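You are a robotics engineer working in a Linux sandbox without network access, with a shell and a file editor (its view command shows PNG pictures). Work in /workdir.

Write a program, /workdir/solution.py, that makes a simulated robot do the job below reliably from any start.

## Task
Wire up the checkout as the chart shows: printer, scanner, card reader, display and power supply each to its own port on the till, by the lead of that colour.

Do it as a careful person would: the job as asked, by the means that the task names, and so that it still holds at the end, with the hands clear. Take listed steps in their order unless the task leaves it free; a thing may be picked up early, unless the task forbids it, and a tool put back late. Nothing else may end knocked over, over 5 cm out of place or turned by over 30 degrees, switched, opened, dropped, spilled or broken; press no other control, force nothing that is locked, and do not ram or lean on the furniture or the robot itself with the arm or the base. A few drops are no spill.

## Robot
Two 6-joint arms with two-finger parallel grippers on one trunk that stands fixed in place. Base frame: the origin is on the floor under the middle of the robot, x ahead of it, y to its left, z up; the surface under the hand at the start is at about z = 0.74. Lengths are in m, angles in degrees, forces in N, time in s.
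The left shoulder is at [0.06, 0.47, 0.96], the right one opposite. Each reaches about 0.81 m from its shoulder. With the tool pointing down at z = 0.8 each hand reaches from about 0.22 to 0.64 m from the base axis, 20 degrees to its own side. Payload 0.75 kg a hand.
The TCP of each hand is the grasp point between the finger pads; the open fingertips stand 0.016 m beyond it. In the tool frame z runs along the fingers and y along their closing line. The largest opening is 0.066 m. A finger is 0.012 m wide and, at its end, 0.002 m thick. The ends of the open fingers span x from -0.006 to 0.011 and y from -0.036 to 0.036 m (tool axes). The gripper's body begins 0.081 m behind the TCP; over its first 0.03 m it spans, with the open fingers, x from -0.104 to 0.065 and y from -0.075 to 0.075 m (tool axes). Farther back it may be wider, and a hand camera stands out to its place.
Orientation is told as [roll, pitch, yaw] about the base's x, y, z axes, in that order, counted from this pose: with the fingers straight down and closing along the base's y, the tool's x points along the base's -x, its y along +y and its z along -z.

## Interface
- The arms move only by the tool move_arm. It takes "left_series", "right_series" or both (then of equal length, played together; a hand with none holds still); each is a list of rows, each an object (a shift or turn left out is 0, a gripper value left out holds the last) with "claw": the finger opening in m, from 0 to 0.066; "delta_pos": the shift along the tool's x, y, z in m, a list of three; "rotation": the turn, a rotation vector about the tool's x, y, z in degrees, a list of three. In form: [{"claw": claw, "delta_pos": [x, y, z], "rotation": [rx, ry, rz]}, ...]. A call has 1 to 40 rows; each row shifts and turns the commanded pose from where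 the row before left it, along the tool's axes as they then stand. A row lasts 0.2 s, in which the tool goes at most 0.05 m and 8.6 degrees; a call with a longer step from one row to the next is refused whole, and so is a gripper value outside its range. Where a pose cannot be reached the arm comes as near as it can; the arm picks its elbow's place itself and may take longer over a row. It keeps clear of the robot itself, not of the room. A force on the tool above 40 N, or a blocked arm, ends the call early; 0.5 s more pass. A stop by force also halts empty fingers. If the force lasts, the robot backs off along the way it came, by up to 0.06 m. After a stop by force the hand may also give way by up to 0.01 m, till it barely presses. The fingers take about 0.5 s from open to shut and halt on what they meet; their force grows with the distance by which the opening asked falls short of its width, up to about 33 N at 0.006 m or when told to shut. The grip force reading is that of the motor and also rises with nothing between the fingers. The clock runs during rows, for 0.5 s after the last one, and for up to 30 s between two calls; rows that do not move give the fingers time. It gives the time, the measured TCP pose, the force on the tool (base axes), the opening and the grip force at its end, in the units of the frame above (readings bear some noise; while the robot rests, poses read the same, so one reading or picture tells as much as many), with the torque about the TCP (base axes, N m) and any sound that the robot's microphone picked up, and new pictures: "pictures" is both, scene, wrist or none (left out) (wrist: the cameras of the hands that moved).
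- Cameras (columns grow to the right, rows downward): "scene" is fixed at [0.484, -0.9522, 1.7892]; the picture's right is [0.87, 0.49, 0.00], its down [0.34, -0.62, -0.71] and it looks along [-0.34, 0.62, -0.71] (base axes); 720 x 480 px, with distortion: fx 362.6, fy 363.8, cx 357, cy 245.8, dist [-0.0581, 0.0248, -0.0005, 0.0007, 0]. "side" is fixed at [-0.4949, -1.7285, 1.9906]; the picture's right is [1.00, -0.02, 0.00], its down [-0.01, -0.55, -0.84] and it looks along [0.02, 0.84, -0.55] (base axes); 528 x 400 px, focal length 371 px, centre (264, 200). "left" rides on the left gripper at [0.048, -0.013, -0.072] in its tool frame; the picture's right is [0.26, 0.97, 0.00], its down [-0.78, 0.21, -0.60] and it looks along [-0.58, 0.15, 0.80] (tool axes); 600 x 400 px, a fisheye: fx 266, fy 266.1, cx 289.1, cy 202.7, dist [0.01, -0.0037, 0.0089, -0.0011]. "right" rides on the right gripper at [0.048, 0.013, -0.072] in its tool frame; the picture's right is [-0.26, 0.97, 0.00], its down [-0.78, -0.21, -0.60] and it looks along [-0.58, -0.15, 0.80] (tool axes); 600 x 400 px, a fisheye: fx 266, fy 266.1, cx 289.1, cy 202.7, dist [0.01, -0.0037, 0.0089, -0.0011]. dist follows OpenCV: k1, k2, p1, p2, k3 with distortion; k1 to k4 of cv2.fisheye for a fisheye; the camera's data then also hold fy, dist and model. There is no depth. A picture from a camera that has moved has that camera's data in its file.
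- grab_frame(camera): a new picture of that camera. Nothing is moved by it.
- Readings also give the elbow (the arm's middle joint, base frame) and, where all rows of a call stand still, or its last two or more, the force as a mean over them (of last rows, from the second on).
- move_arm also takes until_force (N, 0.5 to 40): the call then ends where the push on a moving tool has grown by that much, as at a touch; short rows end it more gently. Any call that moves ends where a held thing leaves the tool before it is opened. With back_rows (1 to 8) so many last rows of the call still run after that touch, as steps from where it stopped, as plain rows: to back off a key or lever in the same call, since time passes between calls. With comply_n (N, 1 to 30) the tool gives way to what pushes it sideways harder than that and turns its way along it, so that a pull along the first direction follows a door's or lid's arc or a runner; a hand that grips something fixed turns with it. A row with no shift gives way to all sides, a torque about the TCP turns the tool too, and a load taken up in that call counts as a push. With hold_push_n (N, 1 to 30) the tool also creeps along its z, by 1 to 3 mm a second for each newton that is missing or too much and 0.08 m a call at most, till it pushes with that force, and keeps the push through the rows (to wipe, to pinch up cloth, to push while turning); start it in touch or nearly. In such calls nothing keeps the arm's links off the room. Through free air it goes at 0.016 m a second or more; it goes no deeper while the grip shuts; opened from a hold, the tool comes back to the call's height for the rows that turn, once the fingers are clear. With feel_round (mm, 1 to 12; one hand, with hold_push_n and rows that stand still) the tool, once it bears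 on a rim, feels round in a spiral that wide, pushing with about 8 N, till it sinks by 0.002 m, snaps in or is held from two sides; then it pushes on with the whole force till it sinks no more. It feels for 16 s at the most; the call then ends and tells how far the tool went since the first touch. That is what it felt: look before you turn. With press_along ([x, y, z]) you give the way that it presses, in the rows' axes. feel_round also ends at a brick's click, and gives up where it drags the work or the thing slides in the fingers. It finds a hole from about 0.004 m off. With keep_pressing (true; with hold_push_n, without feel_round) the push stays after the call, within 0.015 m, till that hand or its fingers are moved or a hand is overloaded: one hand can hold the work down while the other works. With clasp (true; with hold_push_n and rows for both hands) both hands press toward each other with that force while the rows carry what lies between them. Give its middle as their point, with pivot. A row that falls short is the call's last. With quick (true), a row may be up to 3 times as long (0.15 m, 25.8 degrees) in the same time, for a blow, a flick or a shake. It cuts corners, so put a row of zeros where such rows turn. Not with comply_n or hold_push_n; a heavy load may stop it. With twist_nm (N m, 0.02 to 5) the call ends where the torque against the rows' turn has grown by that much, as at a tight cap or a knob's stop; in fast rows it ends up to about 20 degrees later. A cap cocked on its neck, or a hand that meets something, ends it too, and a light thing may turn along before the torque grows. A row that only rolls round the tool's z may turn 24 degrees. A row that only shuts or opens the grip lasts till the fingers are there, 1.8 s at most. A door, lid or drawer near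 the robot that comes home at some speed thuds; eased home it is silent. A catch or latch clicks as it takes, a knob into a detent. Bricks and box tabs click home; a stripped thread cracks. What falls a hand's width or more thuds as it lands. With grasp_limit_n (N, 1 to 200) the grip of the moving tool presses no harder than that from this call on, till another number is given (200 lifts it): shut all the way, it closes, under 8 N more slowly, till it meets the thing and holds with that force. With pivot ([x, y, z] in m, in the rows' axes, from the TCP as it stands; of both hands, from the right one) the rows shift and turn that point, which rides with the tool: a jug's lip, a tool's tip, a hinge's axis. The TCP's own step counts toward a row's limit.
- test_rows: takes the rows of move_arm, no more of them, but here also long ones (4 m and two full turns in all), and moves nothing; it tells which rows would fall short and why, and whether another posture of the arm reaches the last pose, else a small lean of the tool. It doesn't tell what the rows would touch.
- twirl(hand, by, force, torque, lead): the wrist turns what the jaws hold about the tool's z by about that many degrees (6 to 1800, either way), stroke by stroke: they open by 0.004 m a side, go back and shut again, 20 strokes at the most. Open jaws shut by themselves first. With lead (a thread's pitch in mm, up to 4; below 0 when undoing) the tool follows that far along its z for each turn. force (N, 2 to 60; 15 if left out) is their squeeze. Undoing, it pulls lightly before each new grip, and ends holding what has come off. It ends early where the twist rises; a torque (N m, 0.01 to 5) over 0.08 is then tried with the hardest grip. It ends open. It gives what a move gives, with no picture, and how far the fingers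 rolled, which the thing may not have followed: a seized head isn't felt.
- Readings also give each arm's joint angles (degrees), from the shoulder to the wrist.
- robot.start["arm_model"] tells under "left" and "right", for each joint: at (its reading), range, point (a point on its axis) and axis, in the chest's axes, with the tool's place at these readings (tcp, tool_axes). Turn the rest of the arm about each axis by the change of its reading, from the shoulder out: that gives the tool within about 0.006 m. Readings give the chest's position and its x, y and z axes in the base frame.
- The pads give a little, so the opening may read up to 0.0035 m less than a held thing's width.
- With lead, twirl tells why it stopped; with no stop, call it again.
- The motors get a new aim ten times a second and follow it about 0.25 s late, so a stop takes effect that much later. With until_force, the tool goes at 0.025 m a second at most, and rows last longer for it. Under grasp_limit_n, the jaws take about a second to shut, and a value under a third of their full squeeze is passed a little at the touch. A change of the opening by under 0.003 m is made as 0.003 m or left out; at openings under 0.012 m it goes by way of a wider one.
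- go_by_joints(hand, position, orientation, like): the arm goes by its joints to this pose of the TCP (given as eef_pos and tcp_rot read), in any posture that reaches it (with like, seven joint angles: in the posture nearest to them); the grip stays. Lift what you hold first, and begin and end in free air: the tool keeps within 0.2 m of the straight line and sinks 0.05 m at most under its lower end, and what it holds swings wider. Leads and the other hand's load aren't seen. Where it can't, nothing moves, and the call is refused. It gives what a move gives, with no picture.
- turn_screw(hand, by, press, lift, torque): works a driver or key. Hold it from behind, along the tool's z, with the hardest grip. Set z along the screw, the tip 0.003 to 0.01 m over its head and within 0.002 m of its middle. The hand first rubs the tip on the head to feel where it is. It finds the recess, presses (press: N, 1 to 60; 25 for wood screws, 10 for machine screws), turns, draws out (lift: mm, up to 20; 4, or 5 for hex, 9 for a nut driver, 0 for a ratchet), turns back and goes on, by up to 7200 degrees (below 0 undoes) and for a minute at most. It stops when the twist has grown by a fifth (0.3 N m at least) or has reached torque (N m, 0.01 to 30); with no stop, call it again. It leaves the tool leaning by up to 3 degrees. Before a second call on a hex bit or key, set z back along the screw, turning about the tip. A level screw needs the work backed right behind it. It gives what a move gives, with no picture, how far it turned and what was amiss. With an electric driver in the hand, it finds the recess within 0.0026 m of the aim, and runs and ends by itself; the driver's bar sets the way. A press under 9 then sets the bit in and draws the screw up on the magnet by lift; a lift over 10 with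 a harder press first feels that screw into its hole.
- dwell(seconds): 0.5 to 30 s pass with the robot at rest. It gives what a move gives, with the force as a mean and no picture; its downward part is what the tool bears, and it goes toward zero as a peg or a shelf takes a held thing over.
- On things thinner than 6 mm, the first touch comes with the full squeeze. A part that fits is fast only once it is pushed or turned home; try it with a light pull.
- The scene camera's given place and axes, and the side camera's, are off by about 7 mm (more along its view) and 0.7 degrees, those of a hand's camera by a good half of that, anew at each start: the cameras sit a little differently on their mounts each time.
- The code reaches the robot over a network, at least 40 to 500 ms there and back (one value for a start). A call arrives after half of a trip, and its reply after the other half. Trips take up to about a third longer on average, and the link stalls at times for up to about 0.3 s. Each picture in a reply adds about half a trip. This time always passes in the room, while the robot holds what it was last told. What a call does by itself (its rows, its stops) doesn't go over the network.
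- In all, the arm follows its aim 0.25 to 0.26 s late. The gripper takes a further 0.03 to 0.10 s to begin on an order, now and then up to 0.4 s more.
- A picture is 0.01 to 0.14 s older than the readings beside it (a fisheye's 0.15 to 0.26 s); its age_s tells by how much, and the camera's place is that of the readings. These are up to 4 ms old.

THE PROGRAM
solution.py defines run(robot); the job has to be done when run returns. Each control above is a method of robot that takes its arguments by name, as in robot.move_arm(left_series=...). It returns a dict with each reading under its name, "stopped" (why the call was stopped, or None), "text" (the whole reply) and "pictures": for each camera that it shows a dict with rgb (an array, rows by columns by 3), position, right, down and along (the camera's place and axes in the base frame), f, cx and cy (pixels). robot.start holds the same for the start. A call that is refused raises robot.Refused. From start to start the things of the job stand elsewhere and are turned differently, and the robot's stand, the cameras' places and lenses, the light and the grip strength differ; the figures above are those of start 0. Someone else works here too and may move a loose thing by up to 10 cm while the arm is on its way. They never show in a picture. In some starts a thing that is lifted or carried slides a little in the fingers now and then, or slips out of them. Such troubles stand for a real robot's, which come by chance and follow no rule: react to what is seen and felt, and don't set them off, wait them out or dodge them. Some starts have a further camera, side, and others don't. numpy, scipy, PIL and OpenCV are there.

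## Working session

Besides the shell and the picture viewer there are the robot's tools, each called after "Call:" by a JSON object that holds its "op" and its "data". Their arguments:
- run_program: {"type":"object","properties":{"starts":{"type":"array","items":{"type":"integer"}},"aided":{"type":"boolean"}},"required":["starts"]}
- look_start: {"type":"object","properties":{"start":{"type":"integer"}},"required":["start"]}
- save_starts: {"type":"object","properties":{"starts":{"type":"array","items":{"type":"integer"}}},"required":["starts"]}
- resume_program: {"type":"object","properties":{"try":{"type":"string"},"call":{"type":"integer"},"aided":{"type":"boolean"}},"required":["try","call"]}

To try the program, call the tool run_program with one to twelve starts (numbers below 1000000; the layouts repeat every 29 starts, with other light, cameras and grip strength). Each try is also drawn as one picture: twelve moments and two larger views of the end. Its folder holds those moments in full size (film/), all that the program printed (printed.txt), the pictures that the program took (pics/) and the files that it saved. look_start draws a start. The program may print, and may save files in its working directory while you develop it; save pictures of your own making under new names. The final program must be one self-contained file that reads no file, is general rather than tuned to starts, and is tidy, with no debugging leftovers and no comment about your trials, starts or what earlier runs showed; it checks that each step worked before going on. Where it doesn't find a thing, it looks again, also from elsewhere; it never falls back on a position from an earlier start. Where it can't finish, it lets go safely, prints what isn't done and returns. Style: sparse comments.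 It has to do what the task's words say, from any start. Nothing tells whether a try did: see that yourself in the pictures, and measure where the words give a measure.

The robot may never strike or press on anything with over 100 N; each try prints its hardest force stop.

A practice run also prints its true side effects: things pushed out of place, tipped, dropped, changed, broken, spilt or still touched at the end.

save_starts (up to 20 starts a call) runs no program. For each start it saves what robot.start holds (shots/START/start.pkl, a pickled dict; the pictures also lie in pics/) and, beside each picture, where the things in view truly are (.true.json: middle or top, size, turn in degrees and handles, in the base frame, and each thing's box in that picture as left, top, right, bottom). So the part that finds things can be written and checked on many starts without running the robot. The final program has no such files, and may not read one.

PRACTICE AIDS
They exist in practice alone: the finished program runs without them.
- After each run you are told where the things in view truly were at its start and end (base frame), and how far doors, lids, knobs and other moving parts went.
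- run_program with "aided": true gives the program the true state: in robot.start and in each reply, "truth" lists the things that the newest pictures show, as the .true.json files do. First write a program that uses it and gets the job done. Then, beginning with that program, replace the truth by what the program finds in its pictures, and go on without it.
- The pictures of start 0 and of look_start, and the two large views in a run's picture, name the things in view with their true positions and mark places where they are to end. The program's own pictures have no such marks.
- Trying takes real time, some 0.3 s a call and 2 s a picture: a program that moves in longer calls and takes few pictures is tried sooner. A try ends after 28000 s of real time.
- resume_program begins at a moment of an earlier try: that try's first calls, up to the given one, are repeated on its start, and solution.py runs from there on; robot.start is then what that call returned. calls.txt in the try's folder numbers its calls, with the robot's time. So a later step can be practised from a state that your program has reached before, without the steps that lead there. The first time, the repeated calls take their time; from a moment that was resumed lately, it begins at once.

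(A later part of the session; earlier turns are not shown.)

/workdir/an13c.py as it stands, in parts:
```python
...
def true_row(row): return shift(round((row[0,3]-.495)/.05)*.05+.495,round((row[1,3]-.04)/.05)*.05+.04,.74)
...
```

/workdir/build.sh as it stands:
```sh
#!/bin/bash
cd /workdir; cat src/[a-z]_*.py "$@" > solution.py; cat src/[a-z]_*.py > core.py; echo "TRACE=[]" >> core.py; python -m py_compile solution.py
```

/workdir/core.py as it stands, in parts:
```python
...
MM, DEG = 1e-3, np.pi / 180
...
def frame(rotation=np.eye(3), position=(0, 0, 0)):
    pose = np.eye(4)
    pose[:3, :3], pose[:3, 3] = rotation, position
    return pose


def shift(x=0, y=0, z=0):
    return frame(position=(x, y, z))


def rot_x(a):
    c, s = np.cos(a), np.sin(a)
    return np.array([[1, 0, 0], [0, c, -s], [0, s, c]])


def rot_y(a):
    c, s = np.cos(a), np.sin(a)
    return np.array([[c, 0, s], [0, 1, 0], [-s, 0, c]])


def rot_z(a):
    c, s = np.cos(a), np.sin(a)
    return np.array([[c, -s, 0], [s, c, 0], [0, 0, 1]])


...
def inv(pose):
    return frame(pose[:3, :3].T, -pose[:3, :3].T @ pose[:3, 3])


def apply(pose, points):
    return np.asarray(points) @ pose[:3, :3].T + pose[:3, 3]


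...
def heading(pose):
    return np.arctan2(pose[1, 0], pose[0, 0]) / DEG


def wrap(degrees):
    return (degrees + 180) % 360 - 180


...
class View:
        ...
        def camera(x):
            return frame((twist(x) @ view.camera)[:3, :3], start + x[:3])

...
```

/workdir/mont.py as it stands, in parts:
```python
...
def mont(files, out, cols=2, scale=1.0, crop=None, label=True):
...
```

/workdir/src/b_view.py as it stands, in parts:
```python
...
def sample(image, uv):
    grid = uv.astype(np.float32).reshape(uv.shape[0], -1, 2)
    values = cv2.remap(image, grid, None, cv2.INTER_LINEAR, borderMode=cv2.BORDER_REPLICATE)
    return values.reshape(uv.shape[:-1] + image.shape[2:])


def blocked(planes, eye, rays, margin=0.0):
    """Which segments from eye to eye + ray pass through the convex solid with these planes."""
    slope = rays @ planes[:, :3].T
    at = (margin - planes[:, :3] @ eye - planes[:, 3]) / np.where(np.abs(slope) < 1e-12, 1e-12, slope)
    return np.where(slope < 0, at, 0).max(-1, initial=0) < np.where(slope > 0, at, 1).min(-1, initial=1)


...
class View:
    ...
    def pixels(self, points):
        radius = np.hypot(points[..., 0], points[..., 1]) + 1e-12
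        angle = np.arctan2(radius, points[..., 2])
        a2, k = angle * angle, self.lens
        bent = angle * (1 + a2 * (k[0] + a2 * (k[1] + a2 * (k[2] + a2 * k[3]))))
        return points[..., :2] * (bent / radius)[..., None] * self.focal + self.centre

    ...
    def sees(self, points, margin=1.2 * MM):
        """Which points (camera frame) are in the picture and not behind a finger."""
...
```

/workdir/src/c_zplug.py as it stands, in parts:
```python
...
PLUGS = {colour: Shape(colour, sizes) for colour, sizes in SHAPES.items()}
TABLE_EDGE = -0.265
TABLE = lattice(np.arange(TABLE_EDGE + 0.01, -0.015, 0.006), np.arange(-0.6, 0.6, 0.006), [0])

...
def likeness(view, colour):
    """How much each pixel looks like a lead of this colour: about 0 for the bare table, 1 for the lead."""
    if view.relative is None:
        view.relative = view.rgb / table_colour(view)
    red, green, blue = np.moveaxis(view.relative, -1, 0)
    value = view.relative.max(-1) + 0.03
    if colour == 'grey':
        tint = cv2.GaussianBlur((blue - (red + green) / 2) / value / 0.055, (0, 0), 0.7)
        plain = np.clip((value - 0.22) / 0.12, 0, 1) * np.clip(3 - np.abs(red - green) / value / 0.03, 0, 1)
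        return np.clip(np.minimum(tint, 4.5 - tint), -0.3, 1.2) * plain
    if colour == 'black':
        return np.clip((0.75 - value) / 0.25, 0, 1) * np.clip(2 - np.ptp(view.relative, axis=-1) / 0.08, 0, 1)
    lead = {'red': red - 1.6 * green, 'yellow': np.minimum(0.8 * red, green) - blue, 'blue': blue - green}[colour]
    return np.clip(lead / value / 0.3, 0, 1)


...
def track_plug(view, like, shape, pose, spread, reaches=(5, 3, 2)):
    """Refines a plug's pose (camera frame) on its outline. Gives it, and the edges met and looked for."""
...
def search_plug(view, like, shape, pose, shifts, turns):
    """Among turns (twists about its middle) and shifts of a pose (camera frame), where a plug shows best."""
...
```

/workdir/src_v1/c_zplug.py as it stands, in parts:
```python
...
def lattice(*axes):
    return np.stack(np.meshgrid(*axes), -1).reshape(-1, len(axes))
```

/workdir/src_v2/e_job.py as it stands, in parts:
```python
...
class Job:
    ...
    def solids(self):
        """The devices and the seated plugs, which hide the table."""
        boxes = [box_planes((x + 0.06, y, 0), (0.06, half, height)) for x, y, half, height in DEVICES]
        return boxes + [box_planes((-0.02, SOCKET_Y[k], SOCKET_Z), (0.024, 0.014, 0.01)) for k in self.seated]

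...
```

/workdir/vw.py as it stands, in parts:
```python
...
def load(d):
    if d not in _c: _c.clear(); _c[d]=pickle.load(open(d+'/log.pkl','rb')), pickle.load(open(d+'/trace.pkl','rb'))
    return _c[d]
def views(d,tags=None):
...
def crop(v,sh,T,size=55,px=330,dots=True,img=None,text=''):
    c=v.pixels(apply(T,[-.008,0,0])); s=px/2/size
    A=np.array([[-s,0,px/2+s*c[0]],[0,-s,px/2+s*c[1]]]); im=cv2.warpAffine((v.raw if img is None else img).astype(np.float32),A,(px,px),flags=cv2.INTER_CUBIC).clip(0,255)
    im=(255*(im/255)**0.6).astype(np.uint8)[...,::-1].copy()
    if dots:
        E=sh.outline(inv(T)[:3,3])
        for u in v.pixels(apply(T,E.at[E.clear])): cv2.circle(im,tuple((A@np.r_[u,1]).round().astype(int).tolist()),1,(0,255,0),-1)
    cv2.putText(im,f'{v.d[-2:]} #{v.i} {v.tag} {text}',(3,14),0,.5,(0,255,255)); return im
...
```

View /workdir/v/a.png

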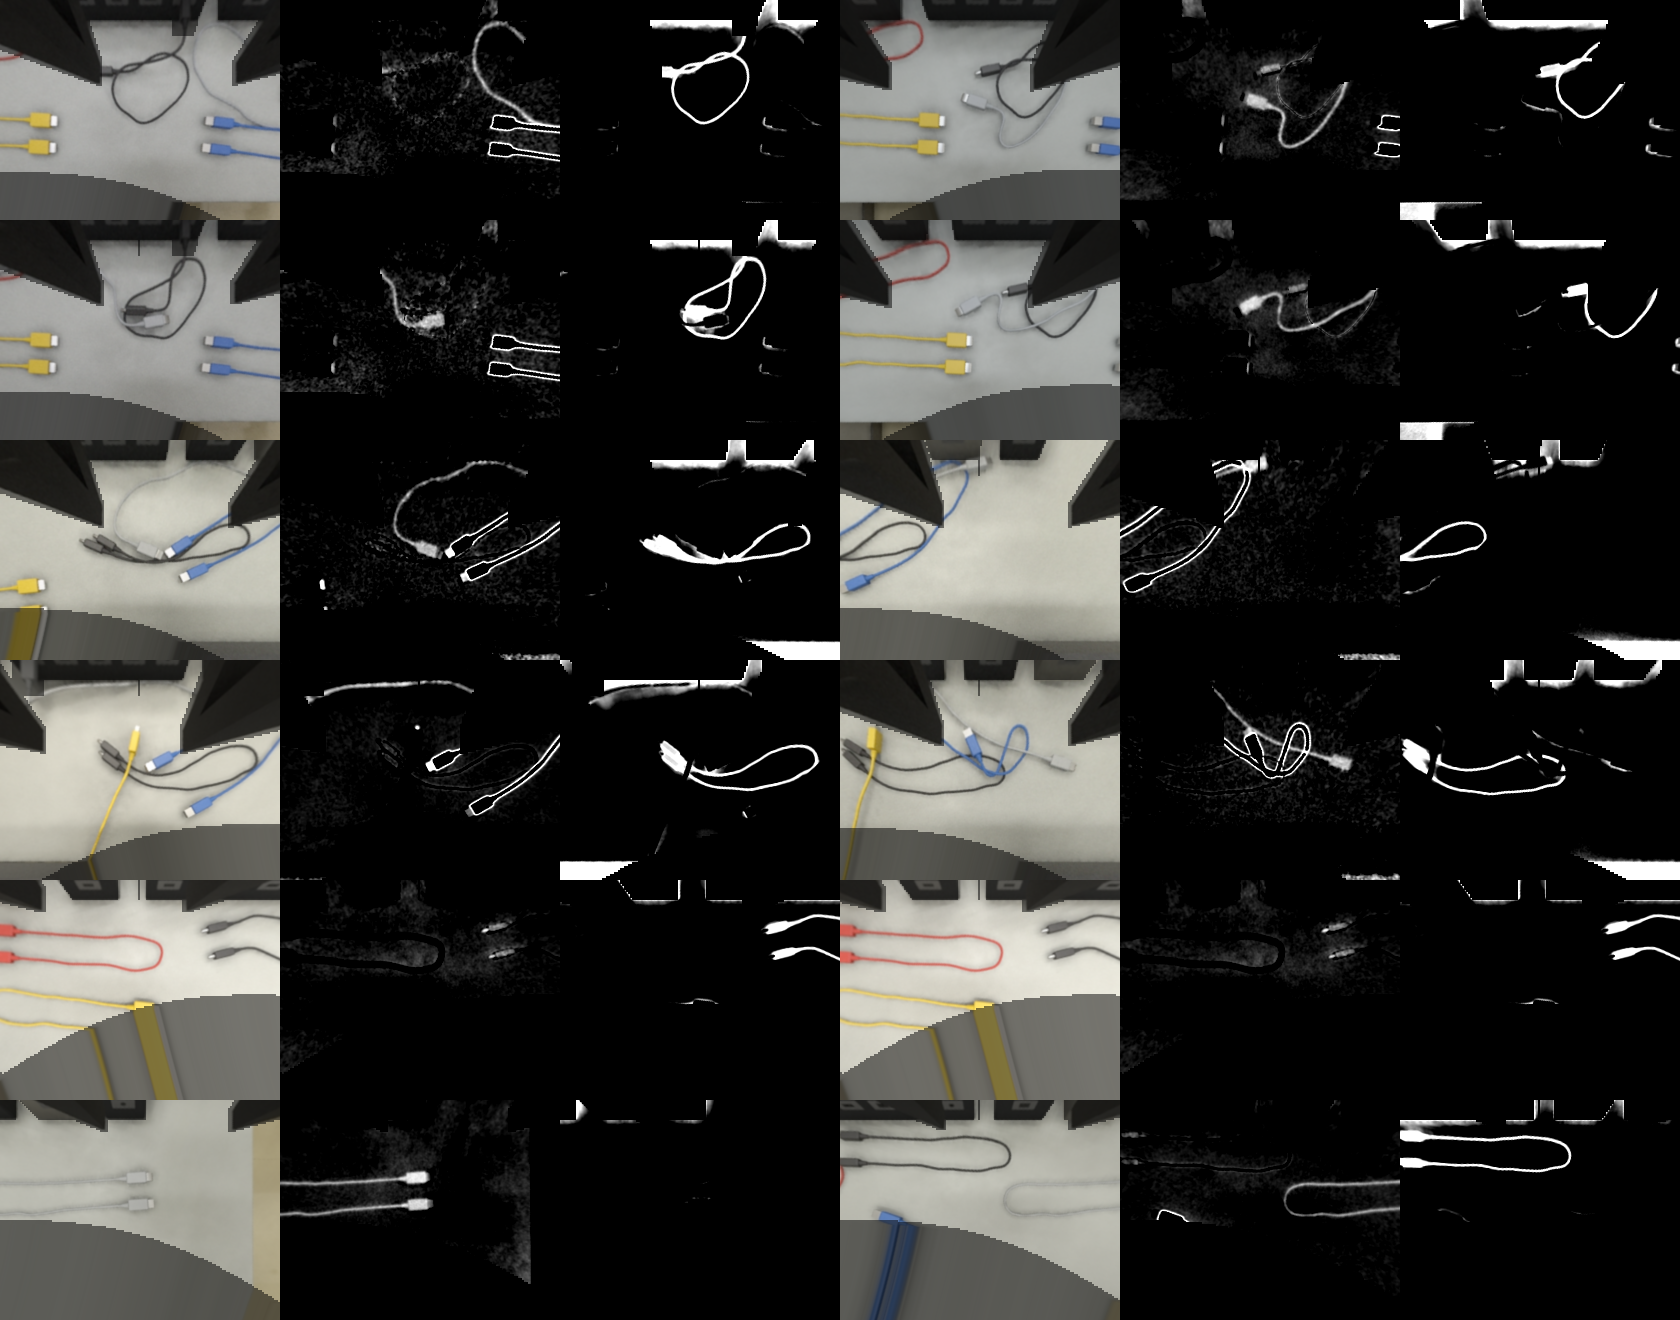

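```bash
cd /workdir && sed -i 's|np.clip((0.75 - value) / 0.25, 0, 1)|np.clip((0.7 - value) / 0.25, 0, 1)|; s|np.arange(-0.6, 0.6, 0.006)|np.arange(-0.55, 0.6, 0.006)|' src/c_zplug.py && cat > src/d_find.py <<'E'


# ---- Loose plugs and cables ----

CELL = 1.5 * MM


def lying(shape, x, y, degrees, on_side=False):
    return frame(rot_z(degrees * DEG) @ rot_x(90 * DEG * on_side), (x, y, shape.half[2 - on_side]))


def on_its_side(plug):
    return bool(abs(plug[2, 2]) < 0.7)


def turned(points, degrees):
    """Level points turned by each of these angles."""
    return (points @ [1, 1j] * np.exp(1j * DEG * np.asarray(degrees))[..., None])[..., None].view(float)


class Ground:
    """A picture laid flat on the table: where it is in sight, and how much each place looks like each lead."""

    def __init__(self, view, solids):
        self.view, eye = view, view.camera[:3, 3]
        x, y = np.meshgrid(np.arange(TABLE_EDGE - 0.02, 0.05, CELL), eye[1] + np.arange(-0.21, 0.21, CELL))
        self.places, points = np.stack([x, y], -1), np.stack([x, y, 4 * MM + 0 * x], -1)
        in_camera = apply(inv(view.camera), points)
        seen = view.sees(in_camera[::2, ::2]) & (np.linalg.norm(in_camera[::2, ::2], axis=-1) < 0.03 + 1.4 * eye[2])
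        for solid in solids:
            seen &= ~blocked(solid, eye, points[::2, ::2] - eye, 1.5 * MM)
        self.seen = cv2.resize(seen.astype(np.float32), x.shape[::-1], interpolation=cv2.INTER_NEAREST)
        self.alike = {colour: likeness(view, colour) for colour in PLUGS}
        self.leads = {colour: sample(like, view.pixels(in_camera)).clip(0, 1) * self.seen for colour, like in self.alike.items()}
        self.leads['black'][(x < TABLE_EDGE) | (y < -0.55)] = 0
        self.leads['grey'] *= (1 - cv2.dilate(self.leads['blue'], np.ones((3, 3)))) * (1 - self.leads['black'])
        self.taken = np.max([np.clip(2 * lead - 0.5, 0, 1) for lead in self.leads.values()], 0)

    def at(self, image, places, unseen):
        """The image's values at places on the table."""
        cells = (places[..., :2] - self.places[0, 0]) / CELL
        padded = np.pad(image + unseen * (1 - self.seen), 1, constant_values=unseen)
        return sample(padded, np.atleast_2d(cells) + 1)

    def shape_score(self, shape, middles, headings, half_width):
        """How much a body with a tail and bare surroundings shows at each middle (rows) and heading (columns)."""
        def mean(xs, ys, unseen):
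            zone = turned(lattice(np.multiply(xs, MM), ys), headings)
            return self.at(self.leads[shape.colour], middles[:, None, None] + zone, unseen).mean(-1)

        inner, outer = half_width - 2 * MM, half_width + np.array([3, 4.5]) * MM
        body = [mean(np.add(x, (-3, 0, 3)), (-inner, 0, inner), 0.45) for x in (-9, 0, 9)]
        flanks = mean(np.arange(-12, 13, 4), np.r_[outer, -outer], 0.1)
        front = mean((20, 23, 26), np.array([-4, 0, 4]) * MM, 0.2)
        shoulders = mean((-20, -23, -26), np.array([-6.5, 6.5]) * MM, 0.2)
        tail = mean((-17, -20, -23, -26, -29), [0], 0.5)
        return 0.5 * (np.min(body, 0) + np.mean(body, 0)) - 0.5 * flanks - 0.35 * front - 0.2 * shoulders + 0.35 * tail

    def settle(self, shape, plug, span=3, turn=8):
        """Fits a lying plug's outline near this pose. Gives the pose, and the share of the outline that shows."""
        view, like, level = self.view, self.alike[shape.colour], plug[:3, :3].T @ rot_z(heading(plug) * DEG)
        steps = np.arange(-span, span + 0.1) * MM
        _, pose = search_plug(view, like, shape, inv(view.camera) @ plug, lattice(steps, steps, [0]) @ level.T,
                              [np.r_[0, 0, 0, level[:, 2] * a * DEG] for a in np.linspace(-turn, turn, 5)])
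        spread = np.r_[np.abs(level) @ [3, 3, 1], np.abs(level) @ [3, 2, 4]]
        pose, met, sought = track_plug(view, like, shape, pose, spread, (3, 2))
        return view.camera @ pose, met / max(sought, 35)

    def plugs(self, shape):
        """The plugs of this colour that lie in the picture, each with how well it shows."""
        blob = cv2.GaussianBlur(self.leads[shape.colour], (0, 0), 2.2)
        middles = self.places[blob > 0.42][:3000]
        headings, found = np.arange(0, 360, 12), []
        if not len(middles):
            return found
        scores = np.max([self.shape_score(shape, middles, headings, half) for half in shape.half[1:]], 0)
        for _ in range(4):
            i, j = np.unravel_index(scores.argmax(), scores.shape)
            if scores[i, j] < 0.6:
                break
            fits = [self.settle(shape, lying(shape, *middles[i], headings[j], side) @ shift(shape.length / 2))
                    for side in (False, True)[:1 + (shape.colour != 'black')]]
            plug, share = max(fits, key=lambda fit: fit[1] - 0.12 * on_its_side(fit[0]))
            found.append((plug, share, scores[i, j]))
            along, across = np.abs(apply(inv(plug @ shift(-0.018)), np.c_[middles, 0 * middles[:, 0]]) @ plug[:3, :3].T
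                                   @ rot_z(heading(plug) * DEG)).T[:2]
            scores[(along < 0.03) & (across < shape.half_width + 2 * MM) | (np.hypot(*(middles - middles[i]).T) < 6 * MM)] = 0
        return found
E
sed -i '/^def lying/,/^$/d' src/e_job.py && ./build.sh && cat > ev.py <<'E'
from an13c import *
import time
from multiprocessing import Pool
def truths(v,c):
    out=[]
    for x in v.truth:
        if x['name']==c+' plug':
            p=inv(true_row(v.arm.row))@frame(rot_z((x['yaw']+90)*DEG),x['centre'])@shift(x['size'][2]/2-PLUGS[c].nose)
            out.append((p,x))
    return out
def one(d):
    R=[]
    for v in views(d,['down','hover']):
        job=Job.__new__(Job); job.seated=v.seated; t=time.time(); G=Ground(v,job.solids())
        for c,sh in PLUGS.items():
            F=G.plugs(sh); TT=truths(v,c); used=set()
            for p,x in TT:
                mid=(inv(true_row(v.arm.row))@np.r_[x['centre'],1])[:3]
                if mid[2]>.02 or mid[2]<0: continue
                vis=G.at(G.seen,mid[:2]+turned(lattice([-.015,0,.015],[0]),heading(p)),0).min()
                m=[(np.linalg.norm((apply(f[0],[sh.nose-x['size'][2]/2,0,0])-mid)[:2]),i) for i,f in enumerate(F)]
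                if m and min(m)[0]<.012:
                    e,i=min(m); used.add(i); f=F[i]; R.append(('hit',d,v.i,v.tag,c,e*1000,wrap(heading(f[0])-heading(p)),f[1],f[2],on_its_side(f[0]),mid[2]*1000,f[0],vis))
                elif vis>.9: R.append(('miss',d,v.i,v.tag,c,0,0,0,0,0,mid[2]*1000,p,vis))
            for i,f in enumerate(F):
                if i not in used: R.append(('false',d,v.i,v.tag,c,0,0,f[1],f[2],on_its_side(f[0]),0,f[0],0))
    print(d,round(time.time()-t,2),end='; ')
    return R
if __name__=='__main__':
    R=sum(Pool(2).map(one,sorted(sum((glob.glob(a) for a in sys.argv[1:]),[]))),[]); pickle.dump(R,open('ev.pkl','wb')); print()
    np.set_printoptions(precision=2)
    for c in PLUGS:
        H=np.array([r[5:11] for r in R if r[0]=='hit' and r[4]==c and r[12]>.9],float); F=np.array([r[7:9] for r in R if r[0]=='false' and r[4]==c]).reshape(-1,2)
        print(c,'hits',len(H),'miss',sum(r[0]=='miss' and r[4]==c for r in R),'err',np.percentile(H[:,0],[50,95]),'ang',np.percentile(np.abs(wrap(2*H[:,1])/2),[50,95]),'flip',(np.abs(H[:,1])>90).sum(),'side',H[:,4].sum(),'share',np.percentile(H[:,2],[2,10,50]),'score',np.percentile(H[:,3],[2,10,50]),'false',len(F),np.sort(F.sum(1))[-6:])
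E
OMP_NUM_THREADS=1 python ev.py 'runs/012*' 'runs/013*'
```

```text
runs/013_start29 0.75; runs/013_start30 0.69; runs/013_start31 0.65; runs/013_start32 0.66; runs/013_start33 0.7; runs/013_start34 0.59; runs/013_start35 0.52; runs/013_start41 0.75; runs/012_start29 0.78; runs/012_start41 0.62; 
grey hits 127 miss 1 err [2.16 5.8 ] ang [0.91 3.35] flip 8 side 12.0 share [0.53 0.59 0.74] score [0.66 0.69 0.77] false 4 [0.94 0.97 1.09 1.16]
red hits 141 miss 0 err [1.09 3.8 ] ang [0.33 0.93] flip 8 side 0.0 share [0.79 0.86 0.95] score [1.05 1.13 1.26] false 193 [1.4  1.41 1.44 1.55 1.6  1.65]
blue hits 246 miss 1 err [2.89 6.58] ang [0.48 1.41] flip 0 side 1.0 share [0.68 0.8  0.95] score [1.   1.14 1.23] false 441 [1.44 1.47 1.48 1.52 1.68 1.83]
yellow hits 226 miss 0 err [1.86 5.01] ang [ 0.54 37.86] flip 0 side 21.0 share [0.57 0.64 0.84] score [1.07 1.19 1.33] false 501 [1.45 1.46 1.47 1.48 1.59 1.68]
black hits 253 miss 46 err [1.19 8.06] ang [0.51 7.68] flip 12 side 0.0 share [0.28 0.45 0.86] score [0.86 0.91 1.12] false 828 [1.69 1.72 1.73 1.76 1.76 1.82]
```

```bash
cd /workdir && cat > evv.py <<'E'
from ev import *
R=pickle.load(open('ev.pkl','rb'))
def show(rs,cols=10,px=180):
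    ims={}
    for d in sorted({r[1] for r in rs}):
        want={r[2] for r in rs if r[1]==d}
        for v in views(d,['down','hover']):
            if v.i in want:
                for n,r in enumerate(rs):
                    if r[1]==d and r[2]==v.i:
                        T=inv(v.camera)@r[11]; im=crop(v,PLUGS[r[4]],T,0.04*266/np.linalg.norm(T[:3,3]),px,text='')
                        cv2.putText(im,f'{r[0]} {r[7]:.2f} {r[8]:.2f} {"S" if r[9] else ""} z{r[10]:.0f}',(3,px-6),0,.45,(0,0,255)); ims[n]=im
    mont([ims[n] for n in range(len(rs))],'v/a.png',cols)
if __name__=='__main__':
    rs=[]
    for c in PLUGS:
        f=sorted([r for r in R if r[0]=='false' and r[4]==c],key=lambda r:-r[7]-r[8]); rs+=f[:4] if c!='black' else f[:28:2]
    rs+=[r for r in R if r[0]=='miss' and r[4]!='black'][:3]+[r for r in R if r[0]=='miss' and r[4]=='black'][::7][:7]
    rs+=[r for r in R if r[0]=='hit' and abs(r[6])>90 and r[12]>.9][::3][:10]
    rs+=[r for r in R if r[0]=='hit' and r[9] and r[12]>.9][::4][:10]
    rs+=sorted([r for r in R if r[0]=='hit' and r[12]>.9],key=lambda r:r[7]+r[8])[:20:2]
    show(rs)
E
python evv.py
```

```text
(no output)
```

View /workdir/v/a.png

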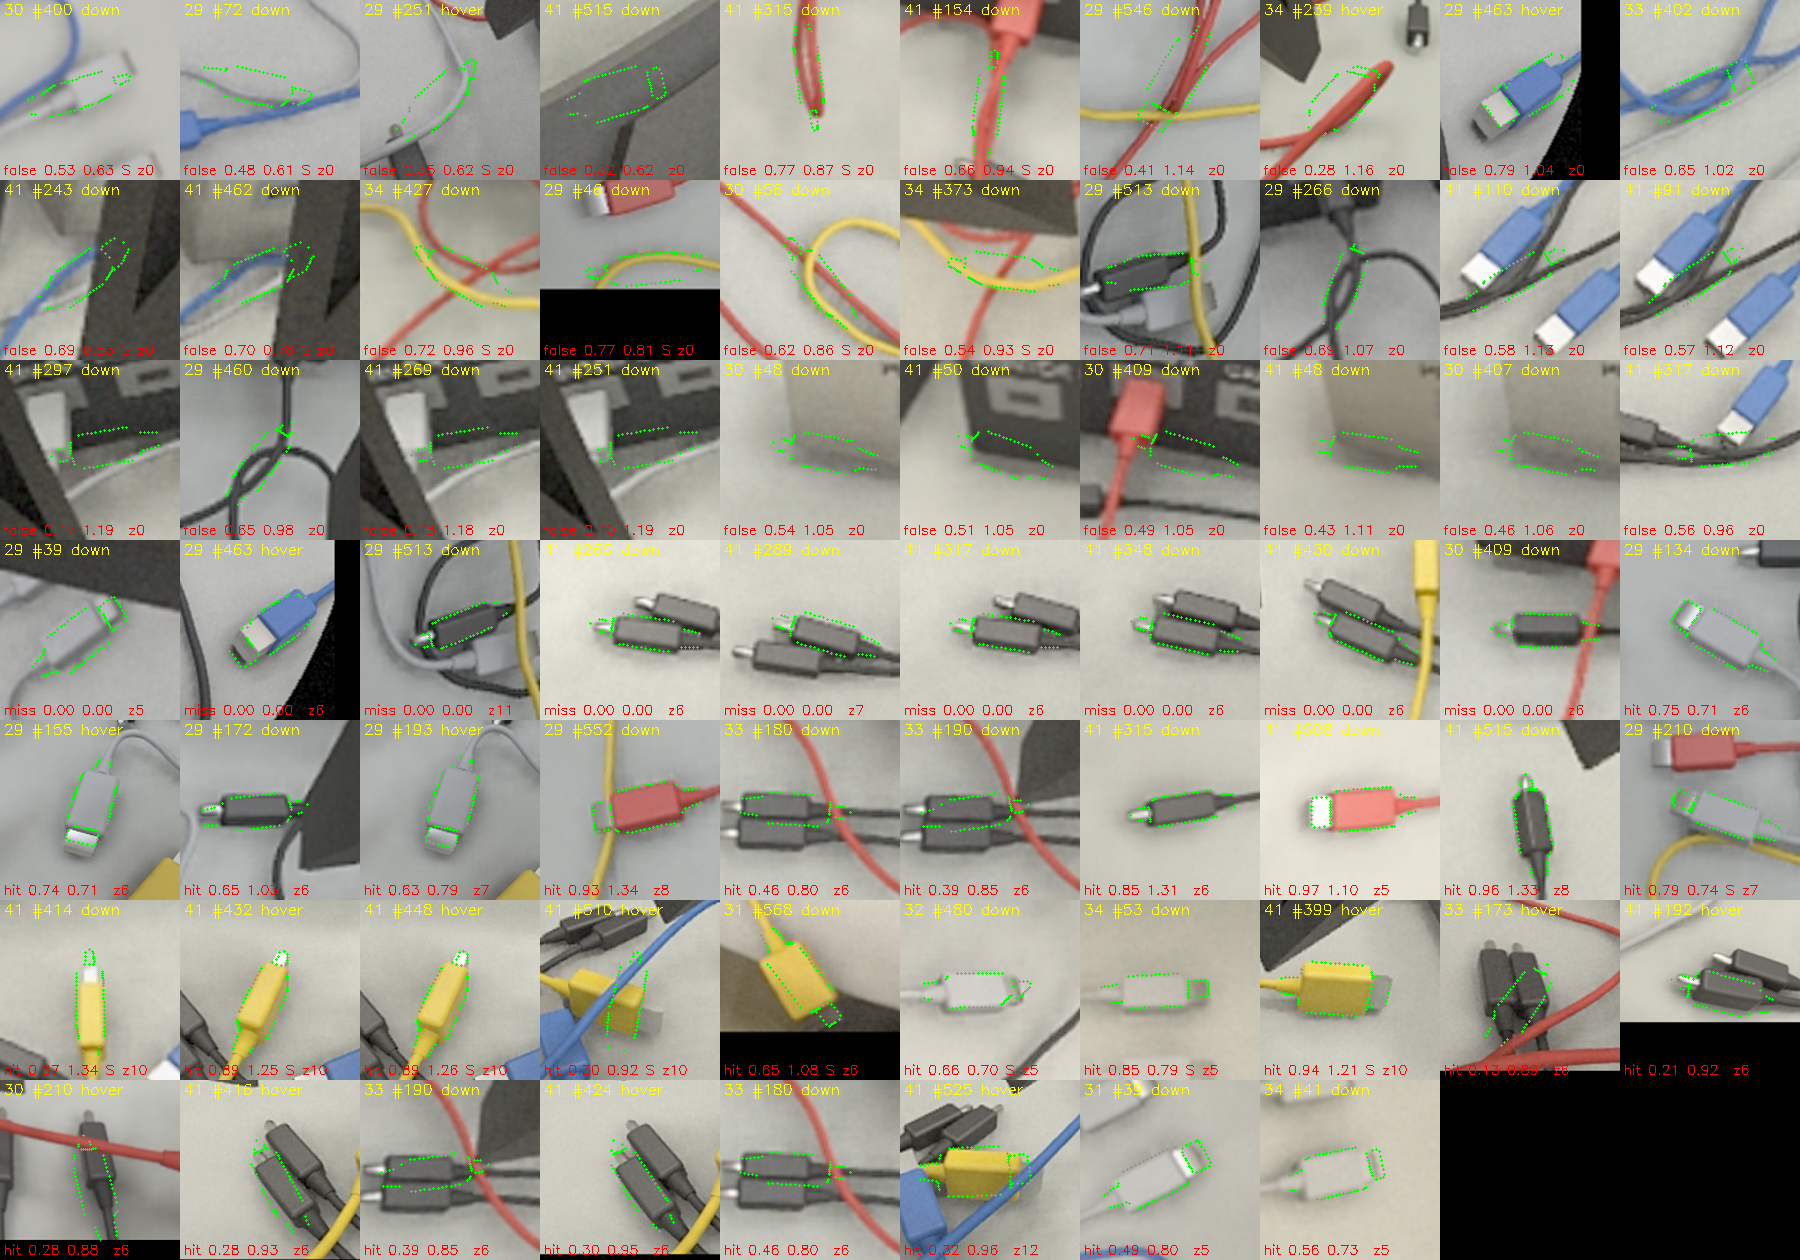

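```bash
cd /workdir && python - <<'E'
s=open('src/d_find.py').read()
a=s.index("    def at(self"); 
s=s[:a]+'''    def at(self, image, places, unseen, colour=None):
        """The image's values at places on the table. Given a colour, the bright leads of others hide it too."""
        seen = self.seen * np.min([1 - self.leads[other] for other in BRIGHT if other != colour], 0) if colour else self.seen
        padded = np.pad(image * seen + unseen * (1 - seen), 1, constant_values=unseen)
        return sample(padded, np.atleast_2d((places[..., :2] - self.places[0, 0]) / CELL) + 1)

    def shape_score(self, shape, middles, headings, half_width):
        """How much a body with a tail and bare surroundings shows at each middle (rows) and heading (columns)."""
        def mean(xs, ys, unseen):
            zone = turned(lattice(np.multiply(xs, MM), ys), headings)
            return self.at(self.leads[shape.colour], middles[:, None, None] + zone, unseen, shape.colour).mean(-1)

        inner, outer = half_width - 2 * MM, half_width + np.array([3, 4.5]) * MM
        body = [mean(np.add(x, (-3, 0, 3)), (-inner, 0, inner), 0.45) for x in (-9, 0, 9)]
        flanks = [mean(np.arange(-12, 13, 4), side * outer, 0.3) for side in (1, -1)]
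        front = mean((20, 23, 26), np.array([-4, 0, 4]) * MM, 0.2)
        shoulders = mean((-20, -23, -26), np.array([-6.5, 6.5]) * MM, 0.2)
        tail = mean((-17, -20, -23, -26, -29), [0], 0.6)
        return (0.5 * (np.min(body, 0) + np.mean(body, 0)) - 0.4 * np.min(flanks, 0) - 0.15 * np.max(flanks, 0)
                - 0.35 * front - 0.2 * shoulders + 0.35 * tail)

    def settle(self, shape, plug, span=3, turn=8):
        """Fits a lying plug's outline near this pose. Gives the pose, and the share of the outline that shows."""
        view, like, level = self.view, self.alike[shape.colour], plug[:3, :3].T @ rot_z(heading(plug) * DEG)
        steps = np.arange(-span, span + 0.1) * MM
        _, pose = search_plug(view, like, shape, inv(view.camera) @ plug, lattice(steps, steps, [0]) @ level.T,
                              [np.r_[0, 0, 0, level[:, 2] * a * DEG] for a in np.linspace(-turn, turn, 5)])
        give = 0.15 / view.camera[2, 3]
        spread = np.r_[np.abs(level) @ [3, 3, 0.6 * give], np.abs(level) @ [2 * give, give, 4]]
        pose, met, sought = track_plug(view, like, shape, pose, spread, (3, 2))
        return view.camera @ pose, met / max(sought, 35)

    def features(self, shape, plug):
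        view, side = self.view, on_its_side(plug)
        level = frame(rot_z(heading(plug) * DEG) @ rot_y(-np.arcsin(plug[2, 0])), plug[:3, 3])
        width, height = shape.half[[1 + side, 2 - side]]

        def look(image, xs, ys, z):
            points = apply(inv(view.camera) @ level, np.stack(np.meshgrid(np.multiply(xs, MM), ys, z), -1)[:, :, 0])
            return sample(image, view.pixels(points))

        like, light = self.alike[shape.colour].clip(0, 1), np.log(view.relative.max(-1) + 0.03)
        top = np.arange(-27, -2, 2), np.linspace(-1, 1, 5) * (width - 2.8 * MM), height
        nose = (4, 6, 8), np.array([-1, 0, 1]) * MM, shape.nose_half[1 - side]
        tail = (-33, -36, -39), np.array([-1, 0, 1]) * MM, 2.5 * MM
        return (look(like, *top).mean(), look(light, *top).std(), look(light, *top).mean(), look(like, *nose).mean(),
                look(light, *nose).max() - look(light, *top).mean(), look(like, *tail).mean(), look(light, *tail).mean() - look(light, *top).mean())

    def plugs(self, shape):
        """The plugs of this colour that lie in the picture, each with how well it shows."""
        blob = cv2.GaussianBlur(self.leads[shape.colour], (0, 0), 2.2)
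        middles = self.places[(blob > 0.42) & (self.places[..., 0] < 0.03)][:3000]
        headings, found = np.arange(0, 360, 12), []
        if not len(middles):
            return found
        scores = np.max([self.shape_score(shape, middles, headings, half) for half in shape.half[1:]], 0)
        for _ in range(8):
            i, j = np.unravel_index(scores.argmax(), scores.shape)
            if scores[i, j] < 0.6:
                break
            for side in (False, True)[:1 + (shape.colour != 'black')]:
                plug, share = self.settle(shape, lying(shape, *middles[i], headings[j], side) @ shift(shape.length / 2))
                found.append((plug, share, scores[i, j], *self.features(shape, plug)))
            along, across = np.abs(turned(middles - middles[i], -headings[j])).T
            scores[np.ix_((along < 10 * MM) & (across < 6 * MM), np.abs(wrap(headings - headings[j])) < 50)] = 0
        return found
'''
s=s.replace("CELL = 1.5 * MM\n","CELL = 1.5 * MM\nBRIGHT = ('red', 'blue', 'yellow')\n")
open('src/d_find.py','w').write(s)
E
./build.sh; cat > ev2.py <<'E'
from ev import *
def one(d):
    R=[]
    for v in views(d,['down','hover','close']):
        job=Job.__new__(Job); job.seated=v.seated; G=Ground(v,job.solids())
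        for c,sh in PLUGS.items():
            TT=truths(v,c)
            for f in G.plugs(sh):
                lab='false'; z=0
                for p,x in TT:
                    mid=(inv(true_row(v.arm.row))@np.r_[x['centre'],1])[:3]
                    e=np.linalg.norm((apply(f[0],[sh.nose-x['size'][2]/2,0,0])-mid)[:2]); a=abs(wrap(heading(f[0])-heading(p))); side=abs(x['foot_top_z'][1]-x['foot_top_z'][0]-2*sh.half_width)<.0015 and c!='black'
                    if e<.016: lab='near'
                    if e<.007 and min(a,180-a)<8: lab='hit' if c=='blue' or side==on_its_side(f[0]) else 'near'; z=mid[2]*1000; break
                R.append((lab,d,v.i,v.tag,c,0,0,f[1],f[2],on_its_side(f[0]),z,f[0],np.array(f[1:])))
    return R
if __name__=='__main__':
    R=sum(Pool(2).map(one,sorted(sum((glob.glob(a) for a in sys.argv[1:]),[]))),[]); pickle.dump(R,open('ev.pkl','wb'))
    np.set_printoptions(precision=2)
    print('share score fill rough light noselike nosebright taillike taildark')
    for c in PLUGS:
        for lab in ('hit','near','false'):
            X=np.array([r[12] for r in R if r[0]==lab and r[4]==c])
            if len(X): print(c,lab,len(X),*np.percentile(X,[5,50,95],axis=0).T)
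E
OMP_NUM_THREADS=1 python ev2.py 'runs/012*' 'runs/013*'
```

```text
share score fill rough light noselike nosebright taillike taildark
grey hit 162 [0.35 0.66 0.88] [0.61 0.72 0.84] [0.67 0.8  0.9 ] [0.02 0.03 0.11] [-0.1   0.05  0.11] [0.   0.01 0.81] [-0.49 -0.21  0.4 ] [0.39 0.77 0.99] [-0.28 -0.09  0.05]
grey near 247 [0.29 0.54 0.81] [0.6  0.68 0.82] [0.54 0.77 0.89] [0.01 0.06 0.26] [-0.18  0.04  0.11] [0.   0.05 0.76] [-0.39 -0.08  0.42] [0.   0.68 0.97] [-0.75 -0.11  0.12]
grey false 11 [0.   0.3  0.47] [0.6  0.61 0.62] [0.08 0.39 0.68] [0.06 0.12 0.19] [-0.17 -0.05  0.09] [0.   0.13 0.78] [-0.64  0.08  0.16] [0.   0.64 0.89] [-0.26 -0.02  0.16]
red hit 550 [0.42 0.77 1.  ] [0.69 0.88 1.26] [0.81 0.97 1.  ] [0.02 0.04 0.12] [-0.06  0.1   0.16] [0. 0. 1.] [-0.42 -0.12  0.29] [0.   0.92 1.  ] [-0.39 -0.1   0.06]
red near 1151 [0.21 0.44 0.7 ] [0.63 0.82 1.24] [0.43 0.89 1.  ] [0.02 0.07 0.29] [-0.16  0.07  0.16] [0.   0.   0.95] [-0.42 -0.07  0.26] [0.   0.81 1.  ] [-0.5  -0.11  0.13]
red false 901 [0.   0.23 0.44] [0.62 0.74 0.94] [0.   0.19 0.61] [0.02 0.13 0.55] [-1.74 -0.12  0.07] [0.   0.   0.87] [-0.5   0.08  1.01] [0.  0.4 1. ] [-0.31  0.04  0.98]
blue hit 1589 [0.38 0.68 0.97] [0.75 0.9  1.29] [0.95 1.   1.  ] [0.02 0.05 0.13] [-0.14  0.05  0.11] [0.   0.24 1.  ] [-0.23  0.08  0.41] [0.1  0.99 1.  ] [-0.23 -0.12  0.19]
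blue near 1025 [0.   0.39 0.63] [0.68 0.84 0.99] [0.56 0.9  0.99] [0.05 0.09 0.32] [-0.23 -0.01  0.07] [0.   0.09 1.  ] [-0.33 -0.02  0.27] [0.01 0.88 1.  ] [-0.57 -0.06  0.18]
blue false 1188 [0.   0.27 0.47] [0.65 0.75 0.88] [0.01 0.4  0.77] [0.02 0.08 0.48] [-0.49 -0.08  0.03] [0.   0.02 0.96] [-1.01  0.05  0.33] [0.01 0.84 1.  ] [-0.24  0.02  0.37]
yellow hit 652 [0.34 0.62 0.96] [0.83 1.09 1.34] [0.88 1.   1.  ] [0.02 0.05 0.15] [0.05 0.25 0.32] [0. 0. 1.] [-0.55 -0.04  0.29] [0. 1. 1.] [-0.43 -0.08  0.  ]
yellow near 2298 [0.   0.36 0.65] [0.79 0.96 1.33] [0.42 0.91 1.  ] [0.02 0.14 0.29] [-0.06  0.19  0.3 ] [0.   0.04 1.  ] [-0.46 -0.11  0.26] [0.   0.86 1.  ] [-0.53 -0.11  0.18]
yellow false 1246 [0.   0.19 0.46] [0.68 0.82 0.94] [0.   0.24 0.6 ] [0.01 0.11 0.54] [-0.51 -0.03  0.07] [0.   0.   0.96] [-0.35  0.03  0.47] [0.   0.74 1.  ] [-0.17  0.09  0.56]
black hit 629 [0.38 0.73 1.  ] [0.75 0.96 1.24] [0.75 0.97 1.  ] [0.03 0.06 0.28] [-1.15 -0.88 -0.68] [0.  0.1 1. ] [-0.14  0.73  1.21] [0.08 0.99 1.  ] [-0.56 -0.23  0.68]
black near 494 [0.17 0.4  0.6 ] [0.71 0.87 1.03] [0.66 0.91 1.  ] [0.14 0.29 0.48] [-1.38 -0.96 -0.66] [0.   0.07 1.  ] [-0.02  0.79  1.3 ] [0.02 0.96 1.  ] [-0.57 -0.    0.75]
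black false 1619 [0.  0.3 0.5] [0.64 0.83 1.01] [0.   0.78 1.  ] [0.03 0.18 0.53] [-1.87 -0.82 -0.02] [0.   0.57 1.  ] [-0.33  0.24  1.35] [0.02 0.98 1.  ] [-0.64 -0.09  0.7 ]
```

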